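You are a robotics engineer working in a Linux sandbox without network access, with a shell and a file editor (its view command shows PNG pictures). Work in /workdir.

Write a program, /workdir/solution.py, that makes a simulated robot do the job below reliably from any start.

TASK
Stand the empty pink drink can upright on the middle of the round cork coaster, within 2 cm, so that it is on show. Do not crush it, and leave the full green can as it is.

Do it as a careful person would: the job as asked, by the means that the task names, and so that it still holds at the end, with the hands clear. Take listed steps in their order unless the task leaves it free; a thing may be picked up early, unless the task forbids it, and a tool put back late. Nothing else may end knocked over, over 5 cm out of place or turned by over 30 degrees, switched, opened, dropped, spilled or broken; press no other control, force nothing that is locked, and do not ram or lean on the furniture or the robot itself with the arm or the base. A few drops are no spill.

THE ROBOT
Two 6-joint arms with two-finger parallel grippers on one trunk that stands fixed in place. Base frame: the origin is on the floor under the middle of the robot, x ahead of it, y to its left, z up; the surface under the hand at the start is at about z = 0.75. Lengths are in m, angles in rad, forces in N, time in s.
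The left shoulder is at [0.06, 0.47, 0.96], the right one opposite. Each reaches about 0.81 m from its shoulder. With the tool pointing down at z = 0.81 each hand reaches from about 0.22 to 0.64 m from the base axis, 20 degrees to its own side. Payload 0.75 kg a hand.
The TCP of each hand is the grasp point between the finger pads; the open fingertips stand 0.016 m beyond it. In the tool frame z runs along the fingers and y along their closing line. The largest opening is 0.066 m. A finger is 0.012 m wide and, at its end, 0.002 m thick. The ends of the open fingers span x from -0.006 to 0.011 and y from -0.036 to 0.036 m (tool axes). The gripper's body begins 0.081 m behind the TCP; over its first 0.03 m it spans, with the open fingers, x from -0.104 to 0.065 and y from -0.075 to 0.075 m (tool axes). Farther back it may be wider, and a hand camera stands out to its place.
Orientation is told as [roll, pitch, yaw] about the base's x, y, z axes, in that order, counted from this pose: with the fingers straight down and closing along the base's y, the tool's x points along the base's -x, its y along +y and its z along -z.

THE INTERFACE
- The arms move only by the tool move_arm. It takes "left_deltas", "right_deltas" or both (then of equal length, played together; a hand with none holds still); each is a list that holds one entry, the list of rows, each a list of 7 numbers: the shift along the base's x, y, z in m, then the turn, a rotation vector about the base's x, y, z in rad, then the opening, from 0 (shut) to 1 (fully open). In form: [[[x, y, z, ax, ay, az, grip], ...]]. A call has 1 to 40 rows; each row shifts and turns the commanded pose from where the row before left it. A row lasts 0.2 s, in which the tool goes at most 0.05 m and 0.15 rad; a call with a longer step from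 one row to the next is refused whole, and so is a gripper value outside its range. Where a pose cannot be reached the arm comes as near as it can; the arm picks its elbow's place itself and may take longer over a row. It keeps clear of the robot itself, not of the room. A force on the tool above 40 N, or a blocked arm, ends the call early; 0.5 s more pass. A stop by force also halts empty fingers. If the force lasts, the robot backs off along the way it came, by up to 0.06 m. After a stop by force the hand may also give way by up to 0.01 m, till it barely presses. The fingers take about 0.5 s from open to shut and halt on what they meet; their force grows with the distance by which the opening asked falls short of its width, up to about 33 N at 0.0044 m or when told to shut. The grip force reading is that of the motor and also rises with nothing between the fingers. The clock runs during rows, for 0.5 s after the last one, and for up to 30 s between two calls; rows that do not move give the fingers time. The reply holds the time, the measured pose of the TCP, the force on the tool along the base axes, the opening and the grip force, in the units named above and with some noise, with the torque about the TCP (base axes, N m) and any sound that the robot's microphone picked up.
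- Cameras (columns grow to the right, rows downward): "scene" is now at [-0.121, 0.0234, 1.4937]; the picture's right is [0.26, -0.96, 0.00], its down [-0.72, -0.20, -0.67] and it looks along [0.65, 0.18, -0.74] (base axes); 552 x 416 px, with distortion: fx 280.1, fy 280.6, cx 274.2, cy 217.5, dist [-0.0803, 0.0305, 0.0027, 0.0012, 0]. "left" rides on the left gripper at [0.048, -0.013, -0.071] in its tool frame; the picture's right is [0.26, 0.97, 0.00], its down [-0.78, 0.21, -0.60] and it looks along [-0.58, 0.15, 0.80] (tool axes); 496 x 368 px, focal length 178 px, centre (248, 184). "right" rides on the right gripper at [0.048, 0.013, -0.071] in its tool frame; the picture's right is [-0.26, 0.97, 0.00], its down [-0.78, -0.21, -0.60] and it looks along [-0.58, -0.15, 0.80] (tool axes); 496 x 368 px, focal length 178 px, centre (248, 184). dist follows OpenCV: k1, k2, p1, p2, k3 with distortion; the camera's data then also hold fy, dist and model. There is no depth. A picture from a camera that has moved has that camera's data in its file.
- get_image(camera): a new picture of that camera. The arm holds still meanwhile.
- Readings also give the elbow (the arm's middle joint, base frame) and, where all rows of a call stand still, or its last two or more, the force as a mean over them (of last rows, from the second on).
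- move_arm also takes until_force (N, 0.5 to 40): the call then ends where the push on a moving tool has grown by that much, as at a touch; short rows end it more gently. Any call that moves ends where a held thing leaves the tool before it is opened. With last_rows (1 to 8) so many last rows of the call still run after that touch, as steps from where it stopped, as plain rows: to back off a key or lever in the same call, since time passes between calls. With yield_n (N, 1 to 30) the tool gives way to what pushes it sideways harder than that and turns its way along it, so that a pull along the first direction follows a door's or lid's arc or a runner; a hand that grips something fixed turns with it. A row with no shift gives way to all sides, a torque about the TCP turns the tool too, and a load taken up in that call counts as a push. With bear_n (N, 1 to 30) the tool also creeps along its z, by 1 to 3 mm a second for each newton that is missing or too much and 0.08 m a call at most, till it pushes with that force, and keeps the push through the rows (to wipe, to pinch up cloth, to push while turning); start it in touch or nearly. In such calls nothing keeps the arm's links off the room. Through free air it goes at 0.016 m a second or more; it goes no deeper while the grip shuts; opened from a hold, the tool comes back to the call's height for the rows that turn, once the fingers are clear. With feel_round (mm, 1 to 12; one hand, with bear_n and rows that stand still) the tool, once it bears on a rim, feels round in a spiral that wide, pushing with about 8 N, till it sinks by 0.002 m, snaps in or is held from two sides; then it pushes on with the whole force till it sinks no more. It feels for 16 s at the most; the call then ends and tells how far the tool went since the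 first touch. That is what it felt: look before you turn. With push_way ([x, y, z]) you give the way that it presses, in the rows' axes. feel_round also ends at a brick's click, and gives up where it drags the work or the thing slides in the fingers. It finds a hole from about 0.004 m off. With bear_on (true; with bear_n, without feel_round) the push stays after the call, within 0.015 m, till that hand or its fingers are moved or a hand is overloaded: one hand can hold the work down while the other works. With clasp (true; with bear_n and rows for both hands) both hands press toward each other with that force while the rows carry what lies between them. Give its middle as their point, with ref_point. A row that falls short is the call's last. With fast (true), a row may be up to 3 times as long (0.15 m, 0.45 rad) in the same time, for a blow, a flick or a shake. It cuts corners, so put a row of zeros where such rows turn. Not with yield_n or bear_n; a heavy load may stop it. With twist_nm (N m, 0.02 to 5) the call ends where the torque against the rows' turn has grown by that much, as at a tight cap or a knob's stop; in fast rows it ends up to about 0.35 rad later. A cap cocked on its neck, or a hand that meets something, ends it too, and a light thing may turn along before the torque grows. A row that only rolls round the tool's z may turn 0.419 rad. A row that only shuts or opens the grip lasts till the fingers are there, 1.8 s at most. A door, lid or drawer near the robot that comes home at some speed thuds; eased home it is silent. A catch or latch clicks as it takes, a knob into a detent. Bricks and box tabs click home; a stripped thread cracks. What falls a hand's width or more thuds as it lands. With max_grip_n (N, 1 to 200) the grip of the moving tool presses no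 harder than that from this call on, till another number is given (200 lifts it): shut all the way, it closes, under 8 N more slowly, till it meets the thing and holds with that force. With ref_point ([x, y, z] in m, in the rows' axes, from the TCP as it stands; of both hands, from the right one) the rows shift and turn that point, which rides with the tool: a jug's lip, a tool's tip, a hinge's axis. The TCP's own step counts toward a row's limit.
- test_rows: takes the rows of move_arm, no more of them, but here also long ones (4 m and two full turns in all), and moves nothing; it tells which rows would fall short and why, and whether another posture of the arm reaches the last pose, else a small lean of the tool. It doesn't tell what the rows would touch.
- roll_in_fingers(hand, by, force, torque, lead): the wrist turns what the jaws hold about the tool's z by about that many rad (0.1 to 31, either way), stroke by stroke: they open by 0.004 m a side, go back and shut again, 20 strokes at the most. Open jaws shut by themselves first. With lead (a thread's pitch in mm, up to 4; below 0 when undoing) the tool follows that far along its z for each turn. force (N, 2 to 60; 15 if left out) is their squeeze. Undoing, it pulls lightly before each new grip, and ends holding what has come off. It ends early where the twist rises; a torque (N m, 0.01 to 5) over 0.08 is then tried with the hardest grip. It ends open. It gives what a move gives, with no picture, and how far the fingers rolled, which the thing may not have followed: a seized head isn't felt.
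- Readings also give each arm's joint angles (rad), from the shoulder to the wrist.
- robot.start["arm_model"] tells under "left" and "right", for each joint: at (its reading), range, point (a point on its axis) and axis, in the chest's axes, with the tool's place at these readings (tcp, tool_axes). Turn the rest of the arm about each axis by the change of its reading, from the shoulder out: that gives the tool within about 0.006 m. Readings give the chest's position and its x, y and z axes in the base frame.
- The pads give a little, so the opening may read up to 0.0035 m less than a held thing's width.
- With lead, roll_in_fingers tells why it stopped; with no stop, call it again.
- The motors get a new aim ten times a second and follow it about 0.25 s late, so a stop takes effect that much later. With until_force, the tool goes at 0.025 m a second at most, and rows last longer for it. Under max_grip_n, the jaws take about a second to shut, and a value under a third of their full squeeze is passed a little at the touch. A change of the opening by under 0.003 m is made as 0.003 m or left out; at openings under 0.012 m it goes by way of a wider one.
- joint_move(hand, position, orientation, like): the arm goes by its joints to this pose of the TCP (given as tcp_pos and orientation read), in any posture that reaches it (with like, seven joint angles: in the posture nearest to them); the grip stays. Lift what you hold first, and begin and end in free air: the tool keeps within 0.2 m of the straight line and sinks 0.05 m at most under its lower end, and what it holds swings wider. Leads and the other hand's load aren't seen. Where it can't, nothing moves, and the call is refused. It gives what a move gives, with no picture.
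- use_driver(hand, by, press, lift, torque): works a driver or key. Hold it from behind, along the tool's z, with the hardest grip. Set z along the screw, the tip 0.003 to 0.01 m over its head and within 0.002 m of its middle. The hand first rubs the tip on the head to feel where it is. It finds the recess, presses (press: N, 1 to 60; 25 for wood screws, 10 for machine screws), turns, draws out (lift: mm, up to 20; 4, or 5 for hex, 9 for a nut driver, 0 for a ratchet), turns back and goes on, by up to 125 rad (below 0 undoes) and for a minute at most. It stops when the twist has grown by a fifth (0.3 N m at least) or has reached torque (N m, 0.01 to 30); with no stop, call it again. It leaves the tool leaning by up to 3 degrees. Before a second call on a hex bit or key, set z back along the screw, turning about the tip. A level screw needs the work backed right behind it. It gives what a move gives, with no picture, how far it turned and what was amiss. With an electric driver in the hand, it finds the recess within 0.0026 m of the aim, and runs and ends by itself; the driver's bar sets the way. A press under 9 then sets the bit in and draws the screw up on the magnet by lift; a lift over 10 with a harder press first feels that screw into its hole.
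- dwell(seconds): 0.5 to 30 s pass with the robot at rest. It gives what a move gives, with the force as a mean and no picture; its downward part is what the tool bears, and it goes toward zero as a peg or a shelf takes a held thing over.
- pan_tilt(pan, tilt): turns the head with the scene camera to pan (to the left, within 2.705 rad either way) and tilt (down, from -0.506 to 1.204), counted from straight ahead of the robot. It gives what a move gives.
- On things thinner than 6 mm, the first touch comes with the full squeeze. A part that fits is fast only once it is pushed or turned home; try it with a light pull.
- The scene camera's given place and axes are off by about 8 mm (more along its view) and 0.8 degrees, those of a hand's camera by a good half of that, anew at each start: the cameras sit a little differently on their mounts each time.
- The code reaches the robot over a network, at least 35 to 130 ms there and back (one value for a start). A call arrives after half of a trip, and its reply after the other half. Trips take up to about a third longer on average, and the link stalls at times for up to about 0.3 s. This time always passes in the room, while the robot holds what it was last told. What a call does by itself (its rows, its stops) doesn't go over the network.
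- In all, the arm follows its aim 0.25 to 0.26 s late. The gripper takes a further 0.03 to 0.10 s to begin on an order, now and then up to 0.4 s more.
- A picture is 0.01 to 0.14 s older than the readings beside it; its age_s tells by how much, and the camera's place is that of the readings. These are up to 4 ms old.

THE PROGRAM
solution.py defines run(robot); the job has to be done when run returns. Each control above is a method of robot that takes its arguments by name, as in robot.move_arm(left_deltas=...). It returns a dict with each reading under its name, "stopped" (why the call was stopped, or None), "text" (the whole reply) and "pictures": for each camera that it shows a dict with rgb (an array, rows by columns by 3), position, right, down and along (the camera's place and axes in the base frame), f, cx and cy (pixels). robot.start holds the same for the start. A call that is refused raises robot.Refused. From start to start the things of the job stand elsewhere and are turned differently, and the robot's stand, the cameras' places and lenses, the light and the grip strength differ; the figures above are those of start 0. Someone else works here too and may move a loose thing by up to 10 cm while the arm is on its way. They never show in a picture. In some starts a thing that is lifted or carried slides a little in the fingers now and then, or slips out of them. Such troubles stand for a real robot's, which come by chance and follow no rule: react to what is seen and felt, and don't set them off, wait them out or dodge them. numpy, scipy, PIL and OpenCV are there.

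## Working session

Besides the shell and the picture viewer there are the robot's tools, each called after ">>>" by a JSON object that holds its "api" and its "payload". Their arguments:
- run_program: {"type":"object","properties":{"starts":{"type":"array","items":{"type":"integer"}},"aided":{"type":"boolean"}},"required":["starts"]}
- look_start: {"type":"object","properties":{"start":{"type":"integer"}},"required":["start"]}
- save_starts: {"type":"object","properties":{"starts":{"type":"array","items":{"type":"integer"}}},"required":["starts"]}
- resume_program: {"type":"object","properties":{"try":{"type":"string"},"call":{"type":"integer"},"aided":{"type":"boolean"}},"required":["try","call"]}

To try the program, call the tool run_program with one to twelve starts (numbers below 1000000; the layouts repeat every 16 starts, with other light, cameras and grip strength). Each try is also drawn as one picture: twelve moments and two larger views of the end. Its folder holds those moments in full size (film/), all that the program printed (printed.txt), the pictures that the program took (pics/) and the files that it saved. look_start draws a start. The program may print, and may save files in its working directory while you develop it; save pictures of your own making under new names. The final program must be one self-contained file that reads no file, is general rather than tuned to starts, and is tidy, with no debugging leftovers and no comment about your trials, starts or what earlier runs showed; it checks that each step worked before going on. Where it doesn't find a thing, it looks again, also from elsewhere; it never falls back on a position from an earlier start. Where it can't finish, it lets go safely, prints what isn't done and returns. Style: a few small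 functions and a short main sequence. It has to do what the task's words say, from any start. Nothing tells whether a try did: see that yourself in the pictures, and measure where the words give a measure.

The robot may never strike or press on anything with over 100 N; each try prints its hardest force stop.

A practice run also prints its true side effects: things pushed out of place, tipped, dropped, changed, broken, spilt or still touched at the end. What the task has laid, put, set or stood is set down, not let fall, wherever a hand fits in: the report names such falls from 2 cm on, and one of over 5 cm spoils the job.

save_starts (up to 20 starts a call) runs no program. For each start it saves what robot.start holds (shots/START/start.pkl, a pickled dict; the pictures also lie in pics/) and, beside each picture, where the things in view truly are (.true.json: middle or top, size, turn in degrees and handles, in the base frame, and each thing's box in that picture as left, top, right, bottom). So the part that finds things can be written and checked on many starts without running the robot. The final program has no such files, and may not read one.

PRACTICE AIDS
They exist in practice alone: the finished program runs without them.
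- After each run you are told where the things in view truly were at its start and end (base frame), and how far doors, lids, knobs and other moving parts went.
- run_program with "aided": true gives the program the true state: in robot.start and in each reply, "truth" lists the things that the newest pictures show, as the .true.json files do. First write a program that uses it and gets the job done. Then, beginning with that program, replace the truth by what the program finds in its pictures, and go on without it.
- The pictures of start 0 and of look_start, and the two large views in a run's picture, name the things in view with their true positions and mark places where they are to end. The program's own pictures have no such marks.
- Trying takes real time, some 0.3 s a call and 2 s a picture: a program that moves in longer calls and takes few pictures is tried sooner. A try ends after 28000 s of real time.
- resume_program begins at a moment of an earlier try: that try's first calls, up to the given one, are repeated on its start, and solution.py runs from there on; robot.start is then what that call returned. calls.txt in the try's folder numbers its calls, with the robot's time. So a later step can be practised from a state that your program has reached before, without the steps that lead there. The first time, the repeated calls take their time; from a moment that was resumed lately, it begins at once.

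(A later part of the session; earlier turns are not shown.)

```bash
cd /workdir && cat dev/main.py
```

```text
"""Stand the empty pink can on the middle of the cork coaster.

The can is barely narrower than the open jaws and its tapered neck gives no hold. So each hand
camera is calibrated on its own fingers and steers them down either side of the can's wall.
"""
from collections import namedtuple
from functools import partial

import cv2
import numpy as np
from scipy.ndimage import gaussian_filter, map_coordinates
from scipy.optimize import least_squares
from scipy.spatial.transform import Rotation

DESK = 0.75
UP = np.array([0.0, 0.0, 1.0])
CAN_RADIUS, CAN_HEIGHT = 0.033, 0.115
PINK_BAND, GREEN_BAND = (0.004, 0.102), (0.004, 0.115)      # heights between which the cans are coloured
COASTER_RADIUS, COASTER_HEIGHT = 0.05, 0.006

SHOULDER = {"left": np.array([0.06, 0.47]), "right": np.array([0.06, -0.47])}
WRIST_REACH, WRIST_TO_TIP = 0.55, 0.218
TOOL_DOWN = np.diag([-1.0, 1.0, -1.0])
# Ways to hold the tool: leaning outward, which lengthens the reach, and turned off the line from the shoulder.
LEAN, TURN = np.reshape(np.meshgrid(np.arange(0.15, 0.91, 0.05), [0, -0.4, 0.4, -0.8, 0.8]), (2, -1))
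ATTITUDES = Rotation.from_euler("yz", np.c_[-LEAN, TURN]).as_matrix() @ TOOL_DOWN

# The gripper in tool axes: the middle between its tips, the +y finger's corners with the jaws shut,
# and the points of fingers and camera that stand out most with the jaws open.
TIP = np.array([0.002, 0.0, 0.018])
FINGER = np.array([[0.0152, 0.0156, -0.0188], [0.0069, 0.0009, 0.0187],
                   [-0.0028, 0.0002, 0.0171], [-0.0221, 0.0054, -0.0389]])
BULGES = np.array([[x, side * y, z] for side in (1, -1) for x, y, z in
                   [(0.015, 0.05, -0.019), (-0.015, 0.05, -0.019), (0.02, 0.065, -0.05), (0.064, 0.02, -0.058)]])
OPEN_GAP, LEAST_HELD_GAP = 0.066, 0.058

GRIP_FORCE, NIP_FORCES = 5, (1, 7, 1, 10, 1, 13, 1)     # all too weak to dent the empty can
LEAST_DEPTH, GRIP_DEPTH, MOST_DEPTH = 0.03, 0.043, 0.07     # fingertips below the can's top
CARRY_HEIGHT = 0.019                # clears flat things; the can would not fall far
STRIDE = 0.03                       # between looks; too short to pull over a can that has slid down
TOLERANCE = 0.011                   # accepted distance from the coaster's middle

Pose = namedtuple("Pose", "foot axis")      # middle of a thing's underside, and its own up
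Thing = namedtuple("Thing", "name colour purity outline sway least_score least_match")


class Setback(Exception):
    """A step did not work; the hand lets go and the job starts again with a new look."""


def unit(v):
    return v / np.linalg.norm(v, axis=-1, keepdims=True)


def apart(a, b):
    """Distance along the desk."""
    return np.linalg.norm(a[..., :2] - b[..., :2], axis=-1)


# ---------------------------------------------------------------------------- seeing

class View:
    """A picture, its camera, and which of its pixels are not hidden."""

    def __init__(self, picture, position=None, axes=None):
        self.rgb = gaussian_filter(picture["rgb"].astype(float), (0.7, 0.7, 0))
        self.position = np.array(picture["position"]) if position is None else position
        self.axes = np.array([picture[k] for k in ("right", "down", "along")]) if axes is None else axes
        self.focal = np.array([picture["f"], picture.get("fy", picture["f"])])
        self.centre = np.array([picture["cx"], picture["cy"]]) - 0.5
        self.dist = picture.get("dist", np.zeros(5))
        self.visible = np.pad(np.ones(np.array(self.rgb.shape[:2]) - 6), 3)

    def project(self, points):
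        q = (points - self.position) @ self.axes.T
        x, y = np.moveaxis(q[..., :2] / np.maximum(q[..., 2:], 1e-3), -1, 0)
        k1, k2, p1, p2, k3 = self.dist
        r2 = x * x + y * y
        k = 1 + r2 * (k1 + r2 * (k2 + r2 * k3))
        bent = [x * k + 2 * p1 * x * y + p2 * (r2 + 2 * x * x), y * k + 2 * p2 * x * y + p1 * (r2 + 2 * y * y)]
        return np.stack(bent, -1) * self.focal + self.centre

    def hide(self, pixels, margin):
        hull = [cv2.convexHull(np.clip(pixels, -3000, 3000).round().astype(np.int32).reshape(-1, 2))]
        cv2.fillPoly(self.visible, hull, 0)
        cv2.polylines(self.visible, hull, True, 0, 2 * margin)

    def hide_can(self, can):
        rings = [circle(can.foot + h * can.axis, can.axis, CAN_RADIUS) for h in (0, CAN_HEIGHT - 0.005)]
        self.hide(self.project(np.array(rings)), 2)


def circle(middle, axis, radius):
    """Four arcs of points round an axis, anticlockwise seen from its end."""
    first = unit(np.cross([0, 1, 0], axis))
    angle = np.linspace(0, 2 * np.pi, 64, endpoint=False).reshape(4, 16, 1)
    return middle[..., None, None, :] + radius * (np.cos(angle) * first + np.sin(angle) * np.cross(axis, first))


def coaster_outline(view, foot, axis):
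    return view.project(circle(foot + 0.8 * COASTER_HEIGHT * axis, axis, COASTER_RADIUS))[..., ::-1, :]


def can_outline(band, view, foot, axis):
    """Border of a can's coloured wall in the picture: upper arc, side, lower arc, side."""
    foot = foot[..., None, None, :]
    towards = view.position - foot
    towards = towards - (towards @ axis)[..., None] * axis
    distance = np.linalg.norm(towards, axis=-1, keepdims=True)
    t, one = np.linspace(-0.95, 0.95, 16), np.ones(16)
    angle = np.array([t, one, -t, -one])[..., None] * np.arccos(np.minimum(CAN_RADIUS / distance, 0.99))
    height = np.interp(np.array([one, -t, -one, t]), [-1, 1], band)[..., None]
    radial = (np.cos(angle) * towards + np.sin(angle) * np.cross(axis, towards)) / distance
    return view.project(foot + CAN_RADIUS * radial + height * axis)


def finger_outline(view, shift, turn):
    """Edges of the open fingers in a view given in tool axes, with its camera shifted and turned."""
    corners = FINGER + [0, OPEN_GAP / 2, 0]
    t = np.linspace(0.04, 0.94, 12)[:, None]
    edges = np.array([a + t * (b - a) for a, b in zip(corners[1:], corners[:-1])])
    edges = np.concatenate([edges, edges[:, ::-1] * [1, -1, 1]])
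    rays = edges - view.position - shift[..., None, None, :]
    return view.project(view.position + rays @ Rotation.from_rotvec(turn).as_matrix())


PINK_CAN = Thing("pink can", lambda r, g, b: np.minimum(r + b - 2 * g, 1.5 * (r - g)), 0.07,
                 partial(can_outline, PINK_BAND), 0.06, 0.3, 0.6)
GREEN_CAN = Thing("green can", lambda r, g, b: 2 * (g - np.maximum(r, b)), 0.1,
                  partial(can_outline, GREEN_BAND), 0.06, 0.25, 0.0)
COASTER = Thing("coaster", lambda r, g, b: np.minimum(r - b, 2 * (g - b)) * r / 400, 0.025,
                coaster_outline, 0.015, 0.6, 0.8)


def sample(image, pixels):
    return map_coordinates(image, [pixels[..., 1], pixels[..., 0]], order=1)


def outward(curves):
    along = unit(np.gradient(curves, axis=-2) + 1e-9)
    return np.stack([along[..., 1], -along[..., 0]], -1)


def fit_edges(image, visible, outline, guess, prior, spread, reaches, contrast):
    """Adjust parameters until outline(parameters) lies on edges that are bright on the inside.

    Returns them, with the share of the visible outline that found its edge.
    """
    for reach in reaches:
        curves = outline(guess)
        pixels, out = curves.reshape(-1, 1, 2), outward(curves).reshape(-1, 1, 2)
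        probes = pixels + np.arange(-reach, reach + 0.1, 0.2)[:, None] * out
        step = (sample(image, probes - out) - sample(image, probes + out)) * (sample(visible, probes) > 0.99)
        edges = probes[np.arange(len(probes)), step.argmax(1)]
        seen = sample(visible, pixels[:, 0]) > 0.99
        good = seen & (step.max(1) > contrast)

        def misses(x):
            return ((outline(x).reshape(-1, 2) - edges) * out[:, 0]).sum(1)[good]

        guess = least_squares(lambda x: np.r_[2 * misses(x), (x - prior) / spread], guess, x_scale=spread,
                              loss="soft_l1" if reach > 3 else "cauchy").x
    return guess, np.sum(np.abs(misses(guess)) < 1) / max(seen.sum(), 0.3 * len(seen))


def calibrate(view, darkness):
    """Where a hand's camera truly sits in tool axes (position, axes), from the open fingers."""
    steps = np.arange(-0.016, 0.0161, 0.0016)
    shifts = np.stack(np.meshgrid(steps, steps, steps), -1).reshape(-1, 3)
    curves = finger_outline(view, shifts, np.zeros(3))
    out = 2 * outward(curves)
    score = np.clip(sample(darkness, curves - out) - sample(darkness, curves + out), -0.3, 0.3).mean((1, 2))
    x, matched = fit_edges(darkness, view.visible, lambda x: finger_outline(view, x[:3], x[3:]),
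                           np.r_[shifts[score.argmax()], 0, 0, 0], np.zeros(6), np.repeat([0.005, 0.006], 3),
                           (3, 2, 1.5), 0.03)
    LOG.append('cal %.2f %s' % (matched, mm(x[:3])))  #D
    return view.position + x[:3], view.axes @ Rotation.from_rotvec(x[3:]).as_matrix().T


def search(view, thing, feet, axis):
    """Of the given places, that where the thing's outline has most of its colour inside and least outside."""
    colour = thing.colour(*np.moveaxis(view.rgb, -1, 0))
    mask = (colour > np.maximum(thing.purity * view.rgb.sum(2), 18)).astype(float)
    curves = thing.outline(view, feet, axis)
    size = curves.std((1, 2)).mean(-1)[:, None, None, None]
    pixels, out = curves[:, :, 1::2], outward(curves)[:, :, 1::2] * size
    seen = sample(view.visible, pixels)
    fit = sum(sample(mask, pixels - k * out) - sample(mask, pixels + k * out) for k in (0.2, 0.5)) / 2
    score = (fit * seen).mean((1, 2)) / np.maximum(seen.mean((1, 2)), 0.4)
    return feet[score.argmax()], score.max(), colour


def grid(middle, xs, ys, zs=(0,)):
    return middle + np.stack(np.meshgrid(xs, ys, zs), -1).reshape(-1, 3)


def find(view, thing):
    """A thing that stands anywhere on the desk, roughly; None if this view doesn't show it."""
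    feet = grid(DESK * UP, np.arange(0.2, 0.75, 0.008), np.arange(-0.6, 0.6, 0.008))
    foot, score, colour = search(view, thing, feet, UP)
    if thing is GREEN_CAN:          # its label breaks up the outline
        LOG.append('green %.2f' % score)  #D
        return Pose(foot, UP) if score > thing.least_score else None
    xy, matched = fit_edges(colour, view.visible, lambda x: thing.outline(view, np.r_[x, DESK], UP),
                            foot[:2], foot[:2], np.full(2, 0.02), (3, 2), 5)
    LOG.append('%s %.2f %.2f' % (thing.name, score, matched))  #D
    return Pose(np.r_[xy, DESK], UP) if score > (0.35 if matched > 0.5 else 0.55) else None


def measure(view, thing, expected, within, sink=0.0):
    """The exact pose of a thing near where it is expected, or up to `sink` lower; None if not seen."""
    steps = np.arange(-within, within + 1e-6, 0.005)
    feet = grid(expected.foot, steps, steps, -np.arange(0, sink + 1e-6, 0.005))
    foot, score, colour = search(view, thing, feet, expected.axis)
    guesses = [np.r_[start, expected.axis[:2] / expected.axis[2]] for start in (foot, expected.foot)]
    fits = [fit_edges(colour, view.visible, lambda x: thing.outline(view, x[:3], unit(np.r_[x[3:], 1])), guess, guess,
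                      np.r_[0.03, 0.03, 0.012, thing.sway, thing.sway], (10, 6, 4, 2, 2), 5) for guess in guesses]
    x, matched = max(fits, key=lambda fit: fit[1])
    LOG.append('%s %.2f %.2f' % (thing.name, score, matched))  #D
    pose = Pose(x[:3], unit(np.r_[x[3:], 1]))
    likely = np.linalg.norm(pose.axis - expected.axis) < 6 * thing.sway
    return pose if likely and score > thing.least_score and matched > thing.least_match else None


# ---------------------------------------------------------------------------- moving

def turn_between(a, b):
    return Rotation.from_matrix(b @ a.T).as_rotvec()


def tilting(a, b):
    """The shortest rotation that takes direction a to direction b."""
    return Rotation.align_vectors([b], [a])[0].as_matrix()


class Hand:
    """One arm with its gripper and camera. Places are those of the point between the fingertips."""

    def __init__(self, robot, side):
        self.robot, self.side, self.shoulder = robot, side, SHOULDER[side]
        self.opening, self.finger_pictures = 1.0, []
        self.read(robot.start)
        picture = robot.start["pictures"][side]
        given = View(picture)
        self.given_mount = self.mount = (given.position - self.tcp) @ self.axes, given.axes @ self.axes
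        self.view(picture)

    def read(self, reply):
        self.tcp = np.array(reply[self.side + "_tcp_pos"])
        self.axes = Rotation.from_euler("xyz", reply[self.side + "_orientation"]).as_matrix() @ TOOL_DOWN
        self.tip = self.tcp + self.axes @ TIP
        self.gap = reply[self.side + "_finger_gap"]
        self.reply = reply  #D

    def view(self, picture):
        if self.is_open():
            given = View(picture, *self.given_mount)
            self.finger_pictures.append(-np.log(given.rgb.mean(2) + 10))
            self.mount = calibrate(given, np.mean(self.finger_pictures, 0))
        view = View(picture, self.tcp + self.axes @ self.mount[0], self.mount[1] @ self.axes.T)
        for side in (1, -1):
            corners = view.project(self.tcp + (FINGER + [0, self.gap / 2, 0]) * [1, side, 1] @ self.axes.T)
            corners[[0, 3]] += 3 * (corners[[0, 3]] - corners[[1, 2]])
            view.hide(corners, 3)
        return view

    def look(self):
        return self.view(self.robot.get_image(camera=self.side)["pictures"][self.side])

    def step(self, shift=np.zeros(3), turn=np.zeros(3), pace=0.03, **options):
        """Shift and turn the tool, `pace` metres a row; tell whether that ran to its end."""
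        count = int(np.clip(np.ceil(max(np.linalg.norm(shift) / pace, np.linalg.norm(turn) / 0.12)), 1, 39))
        rows = np.array([[*shift / count, *turn / count, self.opening]] * count + [[0] * 6 + [self.opening]])
        reply = self.robot.move_arm(**{self.side + "_deltas": [rows.tolist()]}, **options)
        self.read(reply)
        if reply["stopped"]: print('SETBACK stop:', reply["stopped"])  #D
        return not reply["stopped"]

    def go(self, tip, axes, pace=0.03, within=0.004, tries=3):
        """Move to a pose, and again by what the joints' friction has left of the way; False if stopped."""
        for _ in range(tries):
            if not self.step(tip - axes @ TIP - self.tcp, turn_between(self.axes, axes), pace):
                return False
            if np.linalg.norm(tip - self.tip) < within and np.linalg.norm(turn_between(self.axes, axes)) < 0.02:
                break
        return True

    def set_jaws(self, opening, force=GRIP_FORCE):
        self.opening = opening
        self.step(max_grip_n=force)
        self.step()

    def is_open(self):
        return self.opening == 1 and self.gap > OPEN_GAP - 0.0007

    def open_jaws(self):
        """Opening from the can's width is so small a change that the jaws make it only after a light nip."""
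        for force in NIP_FORCES:
            if not self.is_open():
                print('NIP', force, self.gap)  #D
                self.set_jaws(0.0, force)
                self.set_jaws(1.0)
        return self.is_open()

    def holds(self):
        return self.opening == 0 and self.gap > LEAST_HELD_GAP

    def bearing(self, point):
        """The turn about the vertical from straight ahead to the line from the shoulder to a point."""
        away = point[:2] - self.shoulder
        return Rotation.from_euler("z", np.arctan2(away[1], away[0])).as_matrix()

    def overreach(self, point, attitude):
        """By how much the arm would be stretched beyond ease with its fingertips at a point."""
        wrist = point - WRIST_TO_TIP * (self.bearing(point) @ attitude)[..., 2]
        return np.maximum(apart(wrist, self.shoulder) - WRIST_REACH, 0)

    def park(self):
        """Go to this arm's own side, high over the cans and out of the head camera's way."""
        home = np.array([0.29, 0.85 * self.shoulder[1], DESK + 0.24])
        if np.linalg.norm(home - self.tip) > 0.03:
            self.go(home, self.bearing(home) @ TOOL_DOWN, tries=1)


# ---------------------------------------------------------------------------- planning

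def views(robot, hands):
    """Views of the desk, one after another for as long as they are asked for."""
    for pan in (0.0, 0.4, -0.4):
        robot.pan_tilt(pan=pan, tilt=0.95)
        yield View(robot.get_image(camera="scene")["pictures"]["scene"])
    for hand in hands:
        yield hand.look()


def survey(robot, hands):
    """Park the hands; find the pink can, the coaster and, if it is there, the green can."""
    for hand in hands:
        hand.park()
    can = coaster = green = None
    for view in views(robot, hands):
        seen = find(view, PINK_CAN)
        if seen:
            view.hide_can(seen)
        coaster, green = coaster or find(view, COASTER), green or find(view, GREEN_CAN)
        if seen and coaster and apart(seen.foot, coaster.foot) < COASTER_RADIUS:
            sight = view.position - seen.foot - CAN_HEIGHT / 2 * UP
            seen = Pose(seen.foot + COASTER_HEIGHT * sight / sight[2], UP)      # it stands higher than the desk
        can = can or seen
        note('survey', can=can, coaster=coaster, green=green)  #D
        if can and coaster and green:
            break
    if not (can and coaster):
        raise Setback("no standing pink can was found" if coaster else "the coaster was not found")
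    return can, coaster, green


def best_attitude(hand, green, *feet):
    """The least awkward way for a hand to hold the can at all these places: (awkwardness, attitude)."""
    cost = LEAN + 3 * np.maximum(LEAN - 0.5, 0) + 0.15 * np.abs(TURN)
    for foot in feet:
        tip = foot + (CAN_HEIGHT - GRIP_DEPTH) * UP
        cost = cost + 40 * hand.overreach(tip, ATTITUDES)
        if green:
            bulges = tip + (BULGES - TIP) @ (hand.bearing(tip) @ ATTITUDES).swapaxes(1, 2)
            room = np.maximum(apart(bulges, green.foot) - CAN_RADIUS, bulges[..., 2] - DESK - CAN_HEIGHT)
            cost = cost + 20 * np.maximum(0.022 - room.min(1), 0)
    return cost.min(), ATTITUDES[cost.argmin()]


def plan(hands, can, coaster, green):
    """The hand, its attitude and, if it can't well reach the coaster, a spot where the other takes over."""
    choices = []
    for hand, other in (hands, hands[::-1]):
        choices.append((*best_attitude(hand, green, can.foot, coaster.foot), hand, None))
        for spot in np.linspace(can.foot, coaster.foot, 20):
            if apart(spot, coaster.foot) > COASTER_RADIUS + CAN_RADIUS + 0.015 and apart(spot, can.foot) > 0.04:
                first, attitude = best_attitude(hand, green, can.foot, spot)
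                second = best_attitude(other, green, spot, coaster.foot)[0]
                choices.append((max(first, second) + 0.1 * (first + second) + 0.25, attitude, hand, Pose(spot, UP)))
    cost, attitude, hand, spot = min(choices, key=lambda choice: choice[0])
    print('PLAN', hand.side, 'cost %.2f' % cost, 'lean/turn', Rotation.from_matrix(attitude @ TOOL_DOWN).as_euler('yzx')[:2].round(2), spot and mm(spot.foot))  #D
    return hand, attitude, spot


# ---------------------------------------------------------------------------- the job

def depth(hand, can):
    """How far below the can's top the fingertips are."""
    return CAN_HEIGHT - (hand.tip - can.foot) @ can.axis


def straddle(hand, can, attitude):
    """Bring the open fingers down on both sides of the can's wall, looking before each step."""
    # Height of the fingertips over the can's top, and the sideways miss allowed before going lower.
    stages = [(0.07, 0.03), (0.035, 0.006), (0.012, 0.003), (-0.002, 0.0016), (-0.02, 0.003), (-GRIP_DEPTH, 0.003)]
    stage = 0
    for _ in range(20):
        height, allowed = stages[stage]
        axes = tilting(UP, can.axis) @ hand.bearing(can.foot) @ attitude
        behind = max(height - 0.03, 0) * axes[:, 0]         # from behind, the wall is seen better
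        if not hand.go(can.foot + (CAN_HEIGHT + height) * can.axis + behind, axes, 0.03 if height > 0.02 else 0.004,
                       within=max(allowed, 0.002), tries=2 if -0.01 < height < 0.05 else 1):
            raise Setback("the hand was stopped on its way to the can")
        before, can = can, measure(hand.look(), PINK_CAN, can, 0.14)
        note('straddle %d' % stage, hand, can=can)  #D
        if can is None or apart(can.foot, before.foot) > (0.05 if stage == 0 else 0.015):
            raise Setback("the can is no longer where it was")
        ahead, aside, _ = (can.foot + (CAN_HEIGHT - depth(hand, can)) * can.axis - hand.tip) @ hand.axes
        if abs(aside) < allowed and stage < len(stages) - 1:
            stage += 1
        elif abs(aside) < allowed and abs(ahead) < 0.004 and depth(hand, can) > GRIP_DEPTH - 0.005:
            return can
    raise Setback("the fingers could not be lined up with the can")


def grip(hand, can):
    """Shut the jaws gently; return where the can then is."""
    hand.set_jaws(0.0)
    can = measure(hand.look(), PINK_CAN, can, 0.01)
    note('shut', hand, can=can)  #D
    if not (can and hand.holds()):
        raise Setback("the fingers did not take hold of the can")
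    return can


def move_can(hand, can, aim, pace, **accuracy):
    """Move the held can to a pose. Return where it then is, the view of it, and whether all went well."""
    held = Pose((can.foot - hand.tip) @ hand.axes, can.axis @ hand.axes)
    axes = hand.bearing(aim.foot) @ hand.bearing(can.foot).T @ tilting(can.axis, aim.axis) @ hand.axes
    arrived = hand.go(aim.foot - axes @ held.foot, axes, pace, **accuracy)
    if not arrived:
        hand.step()
    view = hand.look()
    expected = Pose(hand.tip + hand.axes @ held.foot, hand.axes @ held.axis)
    seen = measure(view, PINK_CAN, expected, 0.01, 0.025)
    note('held', hand, can=seen, aim=aim)  #D
    if not hand.holds():
        raise Setback("the can has slipped out of the fingers")
    can = seen or expected
    view.hide_can(can)
    return can, view, arrived and seen is not None and depth(hand, can) > LEAST_DEPTH


def next_stop(start, goal, green):
    """The next point on the way, which bends round the green can."""
    way = (goal - start) * [1, 1, 0]
    stop = start + way * min(1, STRIDE / max(np.linalg.norm(way), 1e-6))
    if green and apart(stop, green.foot) < min(0.1, apart(goal, green.foot)):
        stop = stop + unit((stop - green.foot) * [1, 1, 0]) * (0.1 - apart(stop, green.foot))
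    return stop


def carry(hand, can, attitude, coaster, spot, green):
    """Carry the can low over the desk to the coaster, or to the given spot, while the hold is good.

    Returns where the can is and where it is to be set down.
    """
    on_rim = COASTER_RADIUS - 0.01 < apart(can.foot, coaster.foot) < COASTER_RADIUS + CAN_RADIUS + 0.01
    upright = UP if on_rim else can.axis        # a can that stands flat shows the vertical better than the readings
    desk = first_desk = coaster.foot[2]
    stop = can.foot
    for _ in range(30):
        can, view, well = move_can(hand, can, Pose(np.r_[stop[:2], desk + CARRY_HEIGHT], upright), 0.01)
        seen = measure(view, COASTER, Pose(np.r_[coaster.foot[:2], desk], upright), 0.14)
        note('coaster', coaster=seen)  #D
        if seen and apart(seen.foot, can.foot) < 0.12:
            desk = np.clip(seen.foot[2], first_desk - 0.006, first_desk + 0.006)
        coaster = seen or coaster
        goal = (spot or coaster).foot
        if can.foot[2] > desk + 0.6 * CARRY_HEIGHT:
            stop = next_stop(can.foot, goal, green)
        too_far = hand.overreach(stop, attitude) > max(0.02, hand.overreach(can.foot, attitude) + 0.005)
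        if not well or too_far or apart(can.foot, goal) < 0.005:
            break
    place = goal if apart(can.foot, goal) < 0.005 else can.foot
    on_coaster = apart(place, coaster.foot) < COASTER_RADIUS + CAN_RADIUS - 0.005
    return can, Pose(np.r_[place[:2], desk + COASTER_HEIGHT * on_coaster], upright)


def set_down(hand, can, place):
    """Lower the can slowly until it is seen to be down, or is pushed up in the fingers."""
    for height in (0.005, -0.002, -0.003):
        before = depth(hand, can)
        can, _, _ = move_can(hand, can, Pose(place.foot + height * UP, place.axis), 0.003, within=0.003, tries=2)
        if height < 0 and (can.foot[2] < place.foot[2] + 0.002 or depth(hand, can) > before + 0.002):
            break
    return can


def slide_off(hand, can):
    """Raise the open fingers off the wall of the standing can; tell whether it stayed behind.

    The can is not quite round and may stick. A twist, made while pressing it down, finds a narrower place.
    """
    tip, axes = hand.tip, hand.axes
    for _ in range(15):
        hand.go(tip + 0.013 * can.axis, axes, 0.004, within=0.003)
        seen = measure(hand.look(), PINK_CAN, Pose(can.foot + 0.015 * UP, can.axis), 0.005, 0.015)
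        note('sliding', hand, can=seen)  #D
        if seen and seen.foot[2] > can.foot[2] + 0.006:
            print('SETBACK stuck')  #D
            hand.go(tip, axes, 0.004, within=0.003)
            if depth(hand, can) > MOST_DEPTH:
                break
            tip, axes = tip - 0.008 * can.axis, Rotation.from_rotvec(0.1 * can.axis).as_matrix() @ axes
            hand.go(tip, axes, 0.002, tries=2)
            note('twisted', hand)  #D
        elif depth(hand, can) > 0.008:
            tip = tip + 0.013 * can.axis
        else:
            return True
    return False


def let_go(hand, can):
    """Open the jaws and draw them up and back, clear of the cans; tell whether they came free."""
    if not hand.open_jaws() or (can and not slide_off(hand, can)):
        return False
    hand.go(hand.tip + 0.045 * (UP - hand.axes[:, 2]), hand.axes, 0.008, tries=2)
    note('risen', hand)  #D
    return True


def transfer(hand, attitude, can, coaster, spot, green):
    """Take the can and stand it on the coaster or the spot. The places are those of the survey."""
    held = grip(hand, straddle(hand, can, attitude))
    shift = held.foot - can.foot        # how this arm's readings differ from the survey
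    coaster, spot, green = (thing and Pose(thing.foot + shift, UP) for thing in (coaster, spot, green))
    return set_down(hand, *carry(hand, held, attitude, coaster, spot, green))


def run(robot):
    hands = [Hand(robot, side) for side in SHOULDER]
    for rounds_left in reversed(range(9)):
        hand, placed, trouble = None, None, "the can is not on the middle of the coaster"
        try:
            can, coaster, green = survey(robot, hands)
            if apart(can.foot, coaster.foot) < TOLERANCE:
                print("The pink can stands on the middle of the coaster.")
                return
            if rounds_left:
                hand, attitude, spot = plan(hands, can, coaster, green)
                placed = transfer(hand, attitude, can, coaster, spot, green)
        except (Setback, robot.Refused) as setback:
            trouble = str(setback)
            print('SETBACK', trouble)  #D
        if hand and not let_go(hand, placed):
            trouble = "the jaws do not come off the can"
            break
    print("Not done:", trouble)
```

```bash
cd /workdir && cat dev/debug.py && cat dev/build.sh && cat dev/exp11.py && cat dev/report.py && ls runs | tail -20
```

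```text
LOG = []
def mm(v): return str(np.round(np.array(v)*1e3,1).tolist()).replace(', ',' ')
def note(tag, hand=None, **poses):
    o=tag
    for k,p in poses.items():
        if p is None: o+=f' {k}=None';continue
        o+=f' {k}={mm(p.foot)}'
        if p.axis is not UP and k!='aim': o+='/'+mm(np.degrees(p.axis[:2])/1e3)
        if hand and k=='can':
            r=p.foot+CAN_HEIGHT*p.axis-hand.tip;d=r@p.axis;r=r-d*p.axis
            o+=' off(x %.1f y %.1f d %.1f)'%(r@unit(np.cross(hand.axes[:,1],-p.axis))*1e3,r@hand.axes[:,1]*1e3,d*1e3)
    if hand:
        o+=' gap %.1f/%.1f F%s t%.0f'%(hand.gap*1e3,hand.reply[hand.side+'_gripper_force'],str([round(f) for f in hand.reply[hand.side+'_wrist_force']]).replace(', ',' '),hand.reply['clock'])
        for t in hand.reply.get('truth',[]):
            if t['name']=='empty drink can': o+=' TRUE%s %d rel %.0f'%(mm(t['centre']).replace('.0',''),t['tilt'],(t['yaw']-np.degrees(np.arctan2(hand.axes[1,1],hand.axes[0,1]))+12.857)%25.714-12.857)
    print(o,'|',';'.join(LOG));LOG.clear()
_run=run
def run(robot):
    import io,contextlib,sys
    buf=io.StringIO()
    try:
        with contextlib.redirect_stdout(buf): _run(robot)
    finally:
        open('log.txt','w').write(buf.getvalue())
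        print('\n'.join(l[:150] for l in buf.getvalue().splitlines() if l.startswith(('PLAN','SETBACK','The','Not'))))
#!/bin/sh
cd /workdir
if [ "$1" = final ]; then grep -v '  #D$' dev/main.py > solution.py; else cat dev/main.py dev/debug.py $1 > solution.py; fi
python3 -c "import ast;ast.parse(open('solution.py').read())"

def _run(robot):
    hand=Hand(robot,'left');hand.opening=0.0
    hand.mount=(hand.mount[0]+[-0.0057,0.0059,0.0057],hand.mount[1])
    can=measure(hand.look(),PINK_CAN,Pose(np.array([.4737,.2431,.7562]),unit(np.array([0,.02,1]))),0.005)
    note('start',hand,can=can)
    print('The',let_go(hand,can))
import sys,glob,re,os
# one line per run: rounds, setbacks, time
for d in sorted(glob.glob('runs/*')):
    n=int(os.path.basename(d)[:3])
    if not(int(sys.argv[1])<=n<=int(sys.argv[2])): continue
    L=open(d+'/log.txt').read().splitlines() if os.path.exists(d+'/log.txt') else []
    tr=[list(map(int,m.groups())) for l in L for m in [re.search(r'TRUE\[(-?\d+) (-?\d+) (-?\d+)\] (\d+)',l)] if m]
    F=[sum(int(x)**2 for x in m.groups())**.5 for l in L for m in [re.search(r'F\[(-?\d+) (-?\d+) (-?\d+)\]',l)] if m]
    sv=[l for l in L if l.startswith('survey')]
    m=re.search(r'can=\[(\S+) (\S+) \S+ coaster=\[(\S+) (\S+)',sv[-1]) if sv else None
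    last='(%.1f %.1f)'%(float(m[1])-float(m[3]),float(m[2])-float(m[4])) if m else None
    print(os.path.basename(d),'plans',sum(l.startswith('PLAN') for l in L),'straddle',sum(l.startswith('straddle') for l in L),'held',sum(l.startswith('held') for l in L),
      'cNone',sum('coaster coaster=None' in l for l in L),'nip',[l.split()[1] for l in L if l.startswith('NIP')],'mingap',min([float(m[1]) for l in L for m in [re.search(r'gap ([0-9.]+)/',l)] if m],default=None),'maxtilt',max([t[3] for t in tr],default=None),'maxF %.0f'%max(F,default=0),'scene',last,[l[8:40] for l in L if l.startswith('SETBACK')])
019_start130
019_start132
019_start136
019_start138
020_start130
020_start132
020_start135
020_start136
020_start137
020_start138
021_start140
021_start142
021_start145
021_start151
022_start140
022_start151
022_start152
022_start154
023_start140
023_start152
```

>>> {"api": "resume_program", "payload": {"try": "022_start152", "call": 86, "aided": true}}

```text
start 152: the program ran to its end; ended at 118 s after 24 calls; force stops 0; side effects: none; picture: runs/024_start152/film.png
truly, at the start (base frame, m): empty drink can middle [0.36, 0.046, 0.807], turned -170.0 degrees; coaster top [0.472, 0.247, 0.756], turned -19.0 degrees; drink can middle [0.465, -0.155, 0.807], turned -90.0 degrees; coaster middle [0.472, 0.247, 0.753], turned -19.0 degrees; blue phone middle [0.622, 0.305, 0.754], turned 11.0 degrees; pen middle [0.583, 0.05, 0.755], turned -88.0 degrees; earbud case lid middle [0.605, -0.1, 0.771], turned to -0.0 degrees (shut 0.0, open 105.0); desk lamp middle [0.546, 0.692, 0.955], turned 85.0 degrees; earbud case middle [0.605, -0.1, 0.758], turned -98.0 degrees; yellow pencil middle [0.642, 0.598, 0.828], turned -86.0 degrees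; pen pot middle [0.628, 0.585, 0.799], turned -90.0 degrees; buckle watch strap middle [0.623, 0.168, 0.752], turned to 0.9 degrees (shut -20.0, open 75.0); long watch strap middle [0.627, 0.05, 0.752], turned to 0.8 degrees (shut -20.0, open 75.0); red usb stick middle [0.615, -0.176, 0.754], turned 45.0 degrees; smart watch middle [0.625, 0.115, 0.755], turned 2.0 degrees; desk lamp switch middle [0.486, 0.74, 0.772], slid to -0.0 (shut 0.0, open 0.002)
truly, at the end (base frame, m): empty drink can middle [0.474, 0.246, 0.813], turned -153.0 degrees; coaster top [0.473, 0.249, 0.756], turned -20.0 degrees; coaster middle [0.473, 0.249, 0.753], turned -20.0 degrees; blue phone middle [0.622, 0.305, 0.754], turned 11.0 degrees; buckle watch strap middle [0.623, 0.168, 0.752], turned to 0.9 degrees (shut -20.0, open 75.0); smart watch middle [0.625, 0.115, 0.755], turned 2.0 degrees; pen middle [0.583, 0.05, 0.755], turned -88.0 degrees; long watch strap middle [0.627, 0.05, 0.752], turned to 0.8 degrees (shut -20.0, open 75.0); socket block switch middle [0.378, -0.65, 0.791], turned to 7.0 degrees (shut -7.0, open 7.0); drink can middle [0.465, -0.155, 0.807], turned -90.0 degrees; control key middle [0.709, 0.002, 0.776], slid to -0.0 (shut 0.0, open 0.004); phone charging disc middle [0.847, 0.155, 0.881], turned to -0.0 degrees (shut 0.0, open 73.0); mouse dock plug middle [0.534, -0.65, 0.805], turned -90.0 degrees; system key middle [0.708, -0.021, 0.776], slid to -0.0 (shut 0.0, open 0.004); shift key middle [0.727, -0.008, 0.776], slid to -0.0 (shut 0.0, open 0.004); blue pencil middle [0.629, 0.599, 0.819], turned -86.0 degrees
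truly, parts that move: earbud case lid turns from 0 (shut) to 105 (open) degrees: -0 at the start, -0 to -0 on the way, -0 at the end; buckle watch strap turns from -20 (shut) to 75 (open) degrees: 0.9 at the start, 0.9 to 0.9 on the way, 0.9 at the end; long watch strap turns from -20 (shut) to 75 (open) degrees: 0.8 at the start, 0.8 to 0.8 on the way, 0.8 at the end; desk lamp switch slides from 0 (shut) to 2 (open) mm: -0 at the start, -0 to -0 on the way, -0 at the end; socket block switch turns from -7 (shut) to 7 (open) degrees: 7 at the start, 7 to 7 on the way, 7 at the end; control key slides from 0 (shut) to 4 (open) mm: -0 at the start, -0 to -0 on the way, -0 at the end; system key slides from 0 (shut) to 4 (open) mm: -0 at the start, -0 to -0 on the way, -0 at the end; alt key slides from 0 (shut) to 4 (open) mm: -0 at the start, -0 to -0 on the way, -0 at the end
SETBACK stuck
The True
```

```bash
cd /workdir && cat runs/024_start152/log.txt
```

```text
start can=[475.5 243.7 756.7]/[-0.6 0.6] off(x -0.1 y 0.6 d 45.3) gap 65.0/5.6 F[4 -1 10] t90 TRUE[474 247 814] 2 rel -6 | pink can 0.77 0.91
NIP 1 0.065
sliding can=[482.5 242.9 765.1]/[-3.0 2.0] off(x -2.7 y 3.4 d 43.7) gap 65.9/0.1 F[14 -8 -4] t98 TRUE[475 245 828] 2 rel -7 | cal 0.51 [-7.4 7.9 12.3];pink can 0.68 0.93
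SETBACK stuck
twisted gap 65.9/0.1 F[-1 0 5] t105 TRUE[473 246 813] 0 rel -9 | 
sliding can=[477.0 244.7 755.6]/[-1.8 0.5] off(x -1.4 y 1.5 d 43.2) gap 65.9/0.0 F[2 -1 -8] t109 TRUE[474 246 814] 0 rel 12 | cal 0.53 [-5.6 3.7 7.6];pink can 0.80 0.92
sliding can=[476.2 244.1 756.4]/[-1.3 0.5] off(x -0.8 y 1.4 d 32.5) gap 65.9/0.1 F[-1 -1 -9] t111 TRUE[474 246 814] 0 rel 11 | cal 0.64 [-5.7 3.7 6.5];pink can 0.70 0.90
sliding can=[474.5 237.7 756.7]/[-0.2 3.5] off(x -0.7 y 0.2 d 17.6) gap 65.9/0.1 F[4 -2 -8] t113 TRUE[474 246 814] 0 rel 11 | cal 0.78 [-5.3 7.1 6.4];pink can 0.57 0.84
sliding can=[475.1 237.8 756.9]/[-0.5 3.2] off(x -3.1 y -0.7 d 6.1) gap 65.9/0.1 F[0 -1 -9] t115 TRUE[474 246 813] 0 rel 11 | cal 0.86 [-5.2 7.0 6.4];pink can 0.54 0.88
risen gap 65.9/0.0 F[0 1 -10] t118 TRUE[474 246 813] 0 rel 11 | 
The True
```

View /workdir/runs/024_start152/film.png

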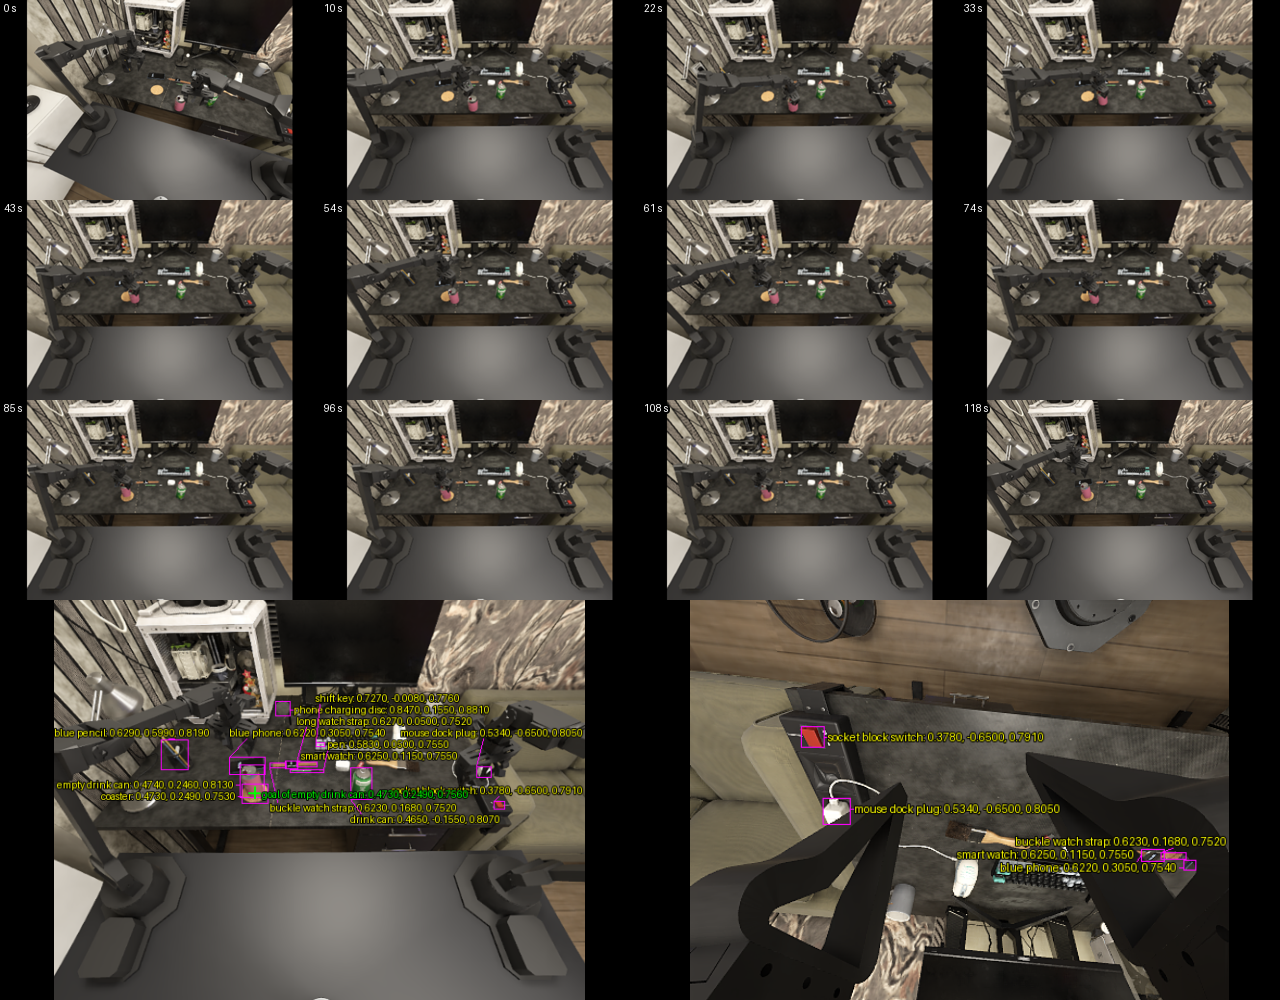

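```bash
cd /workdir && cp dev/main.py dev/main_v3.py && dev/build.sh && tail -5 solution.py
```

```text
    try:
        with contextlib.redirect_stdout(buf): _run(robot)
    finally:
        open('log.txt','w').write(buf.getvalue())
        print('\n'.join(l[:150] for l in buf.getvalue().splitlines() if l.startswith(('PLAN','SETBACK','The','Not'))))
```

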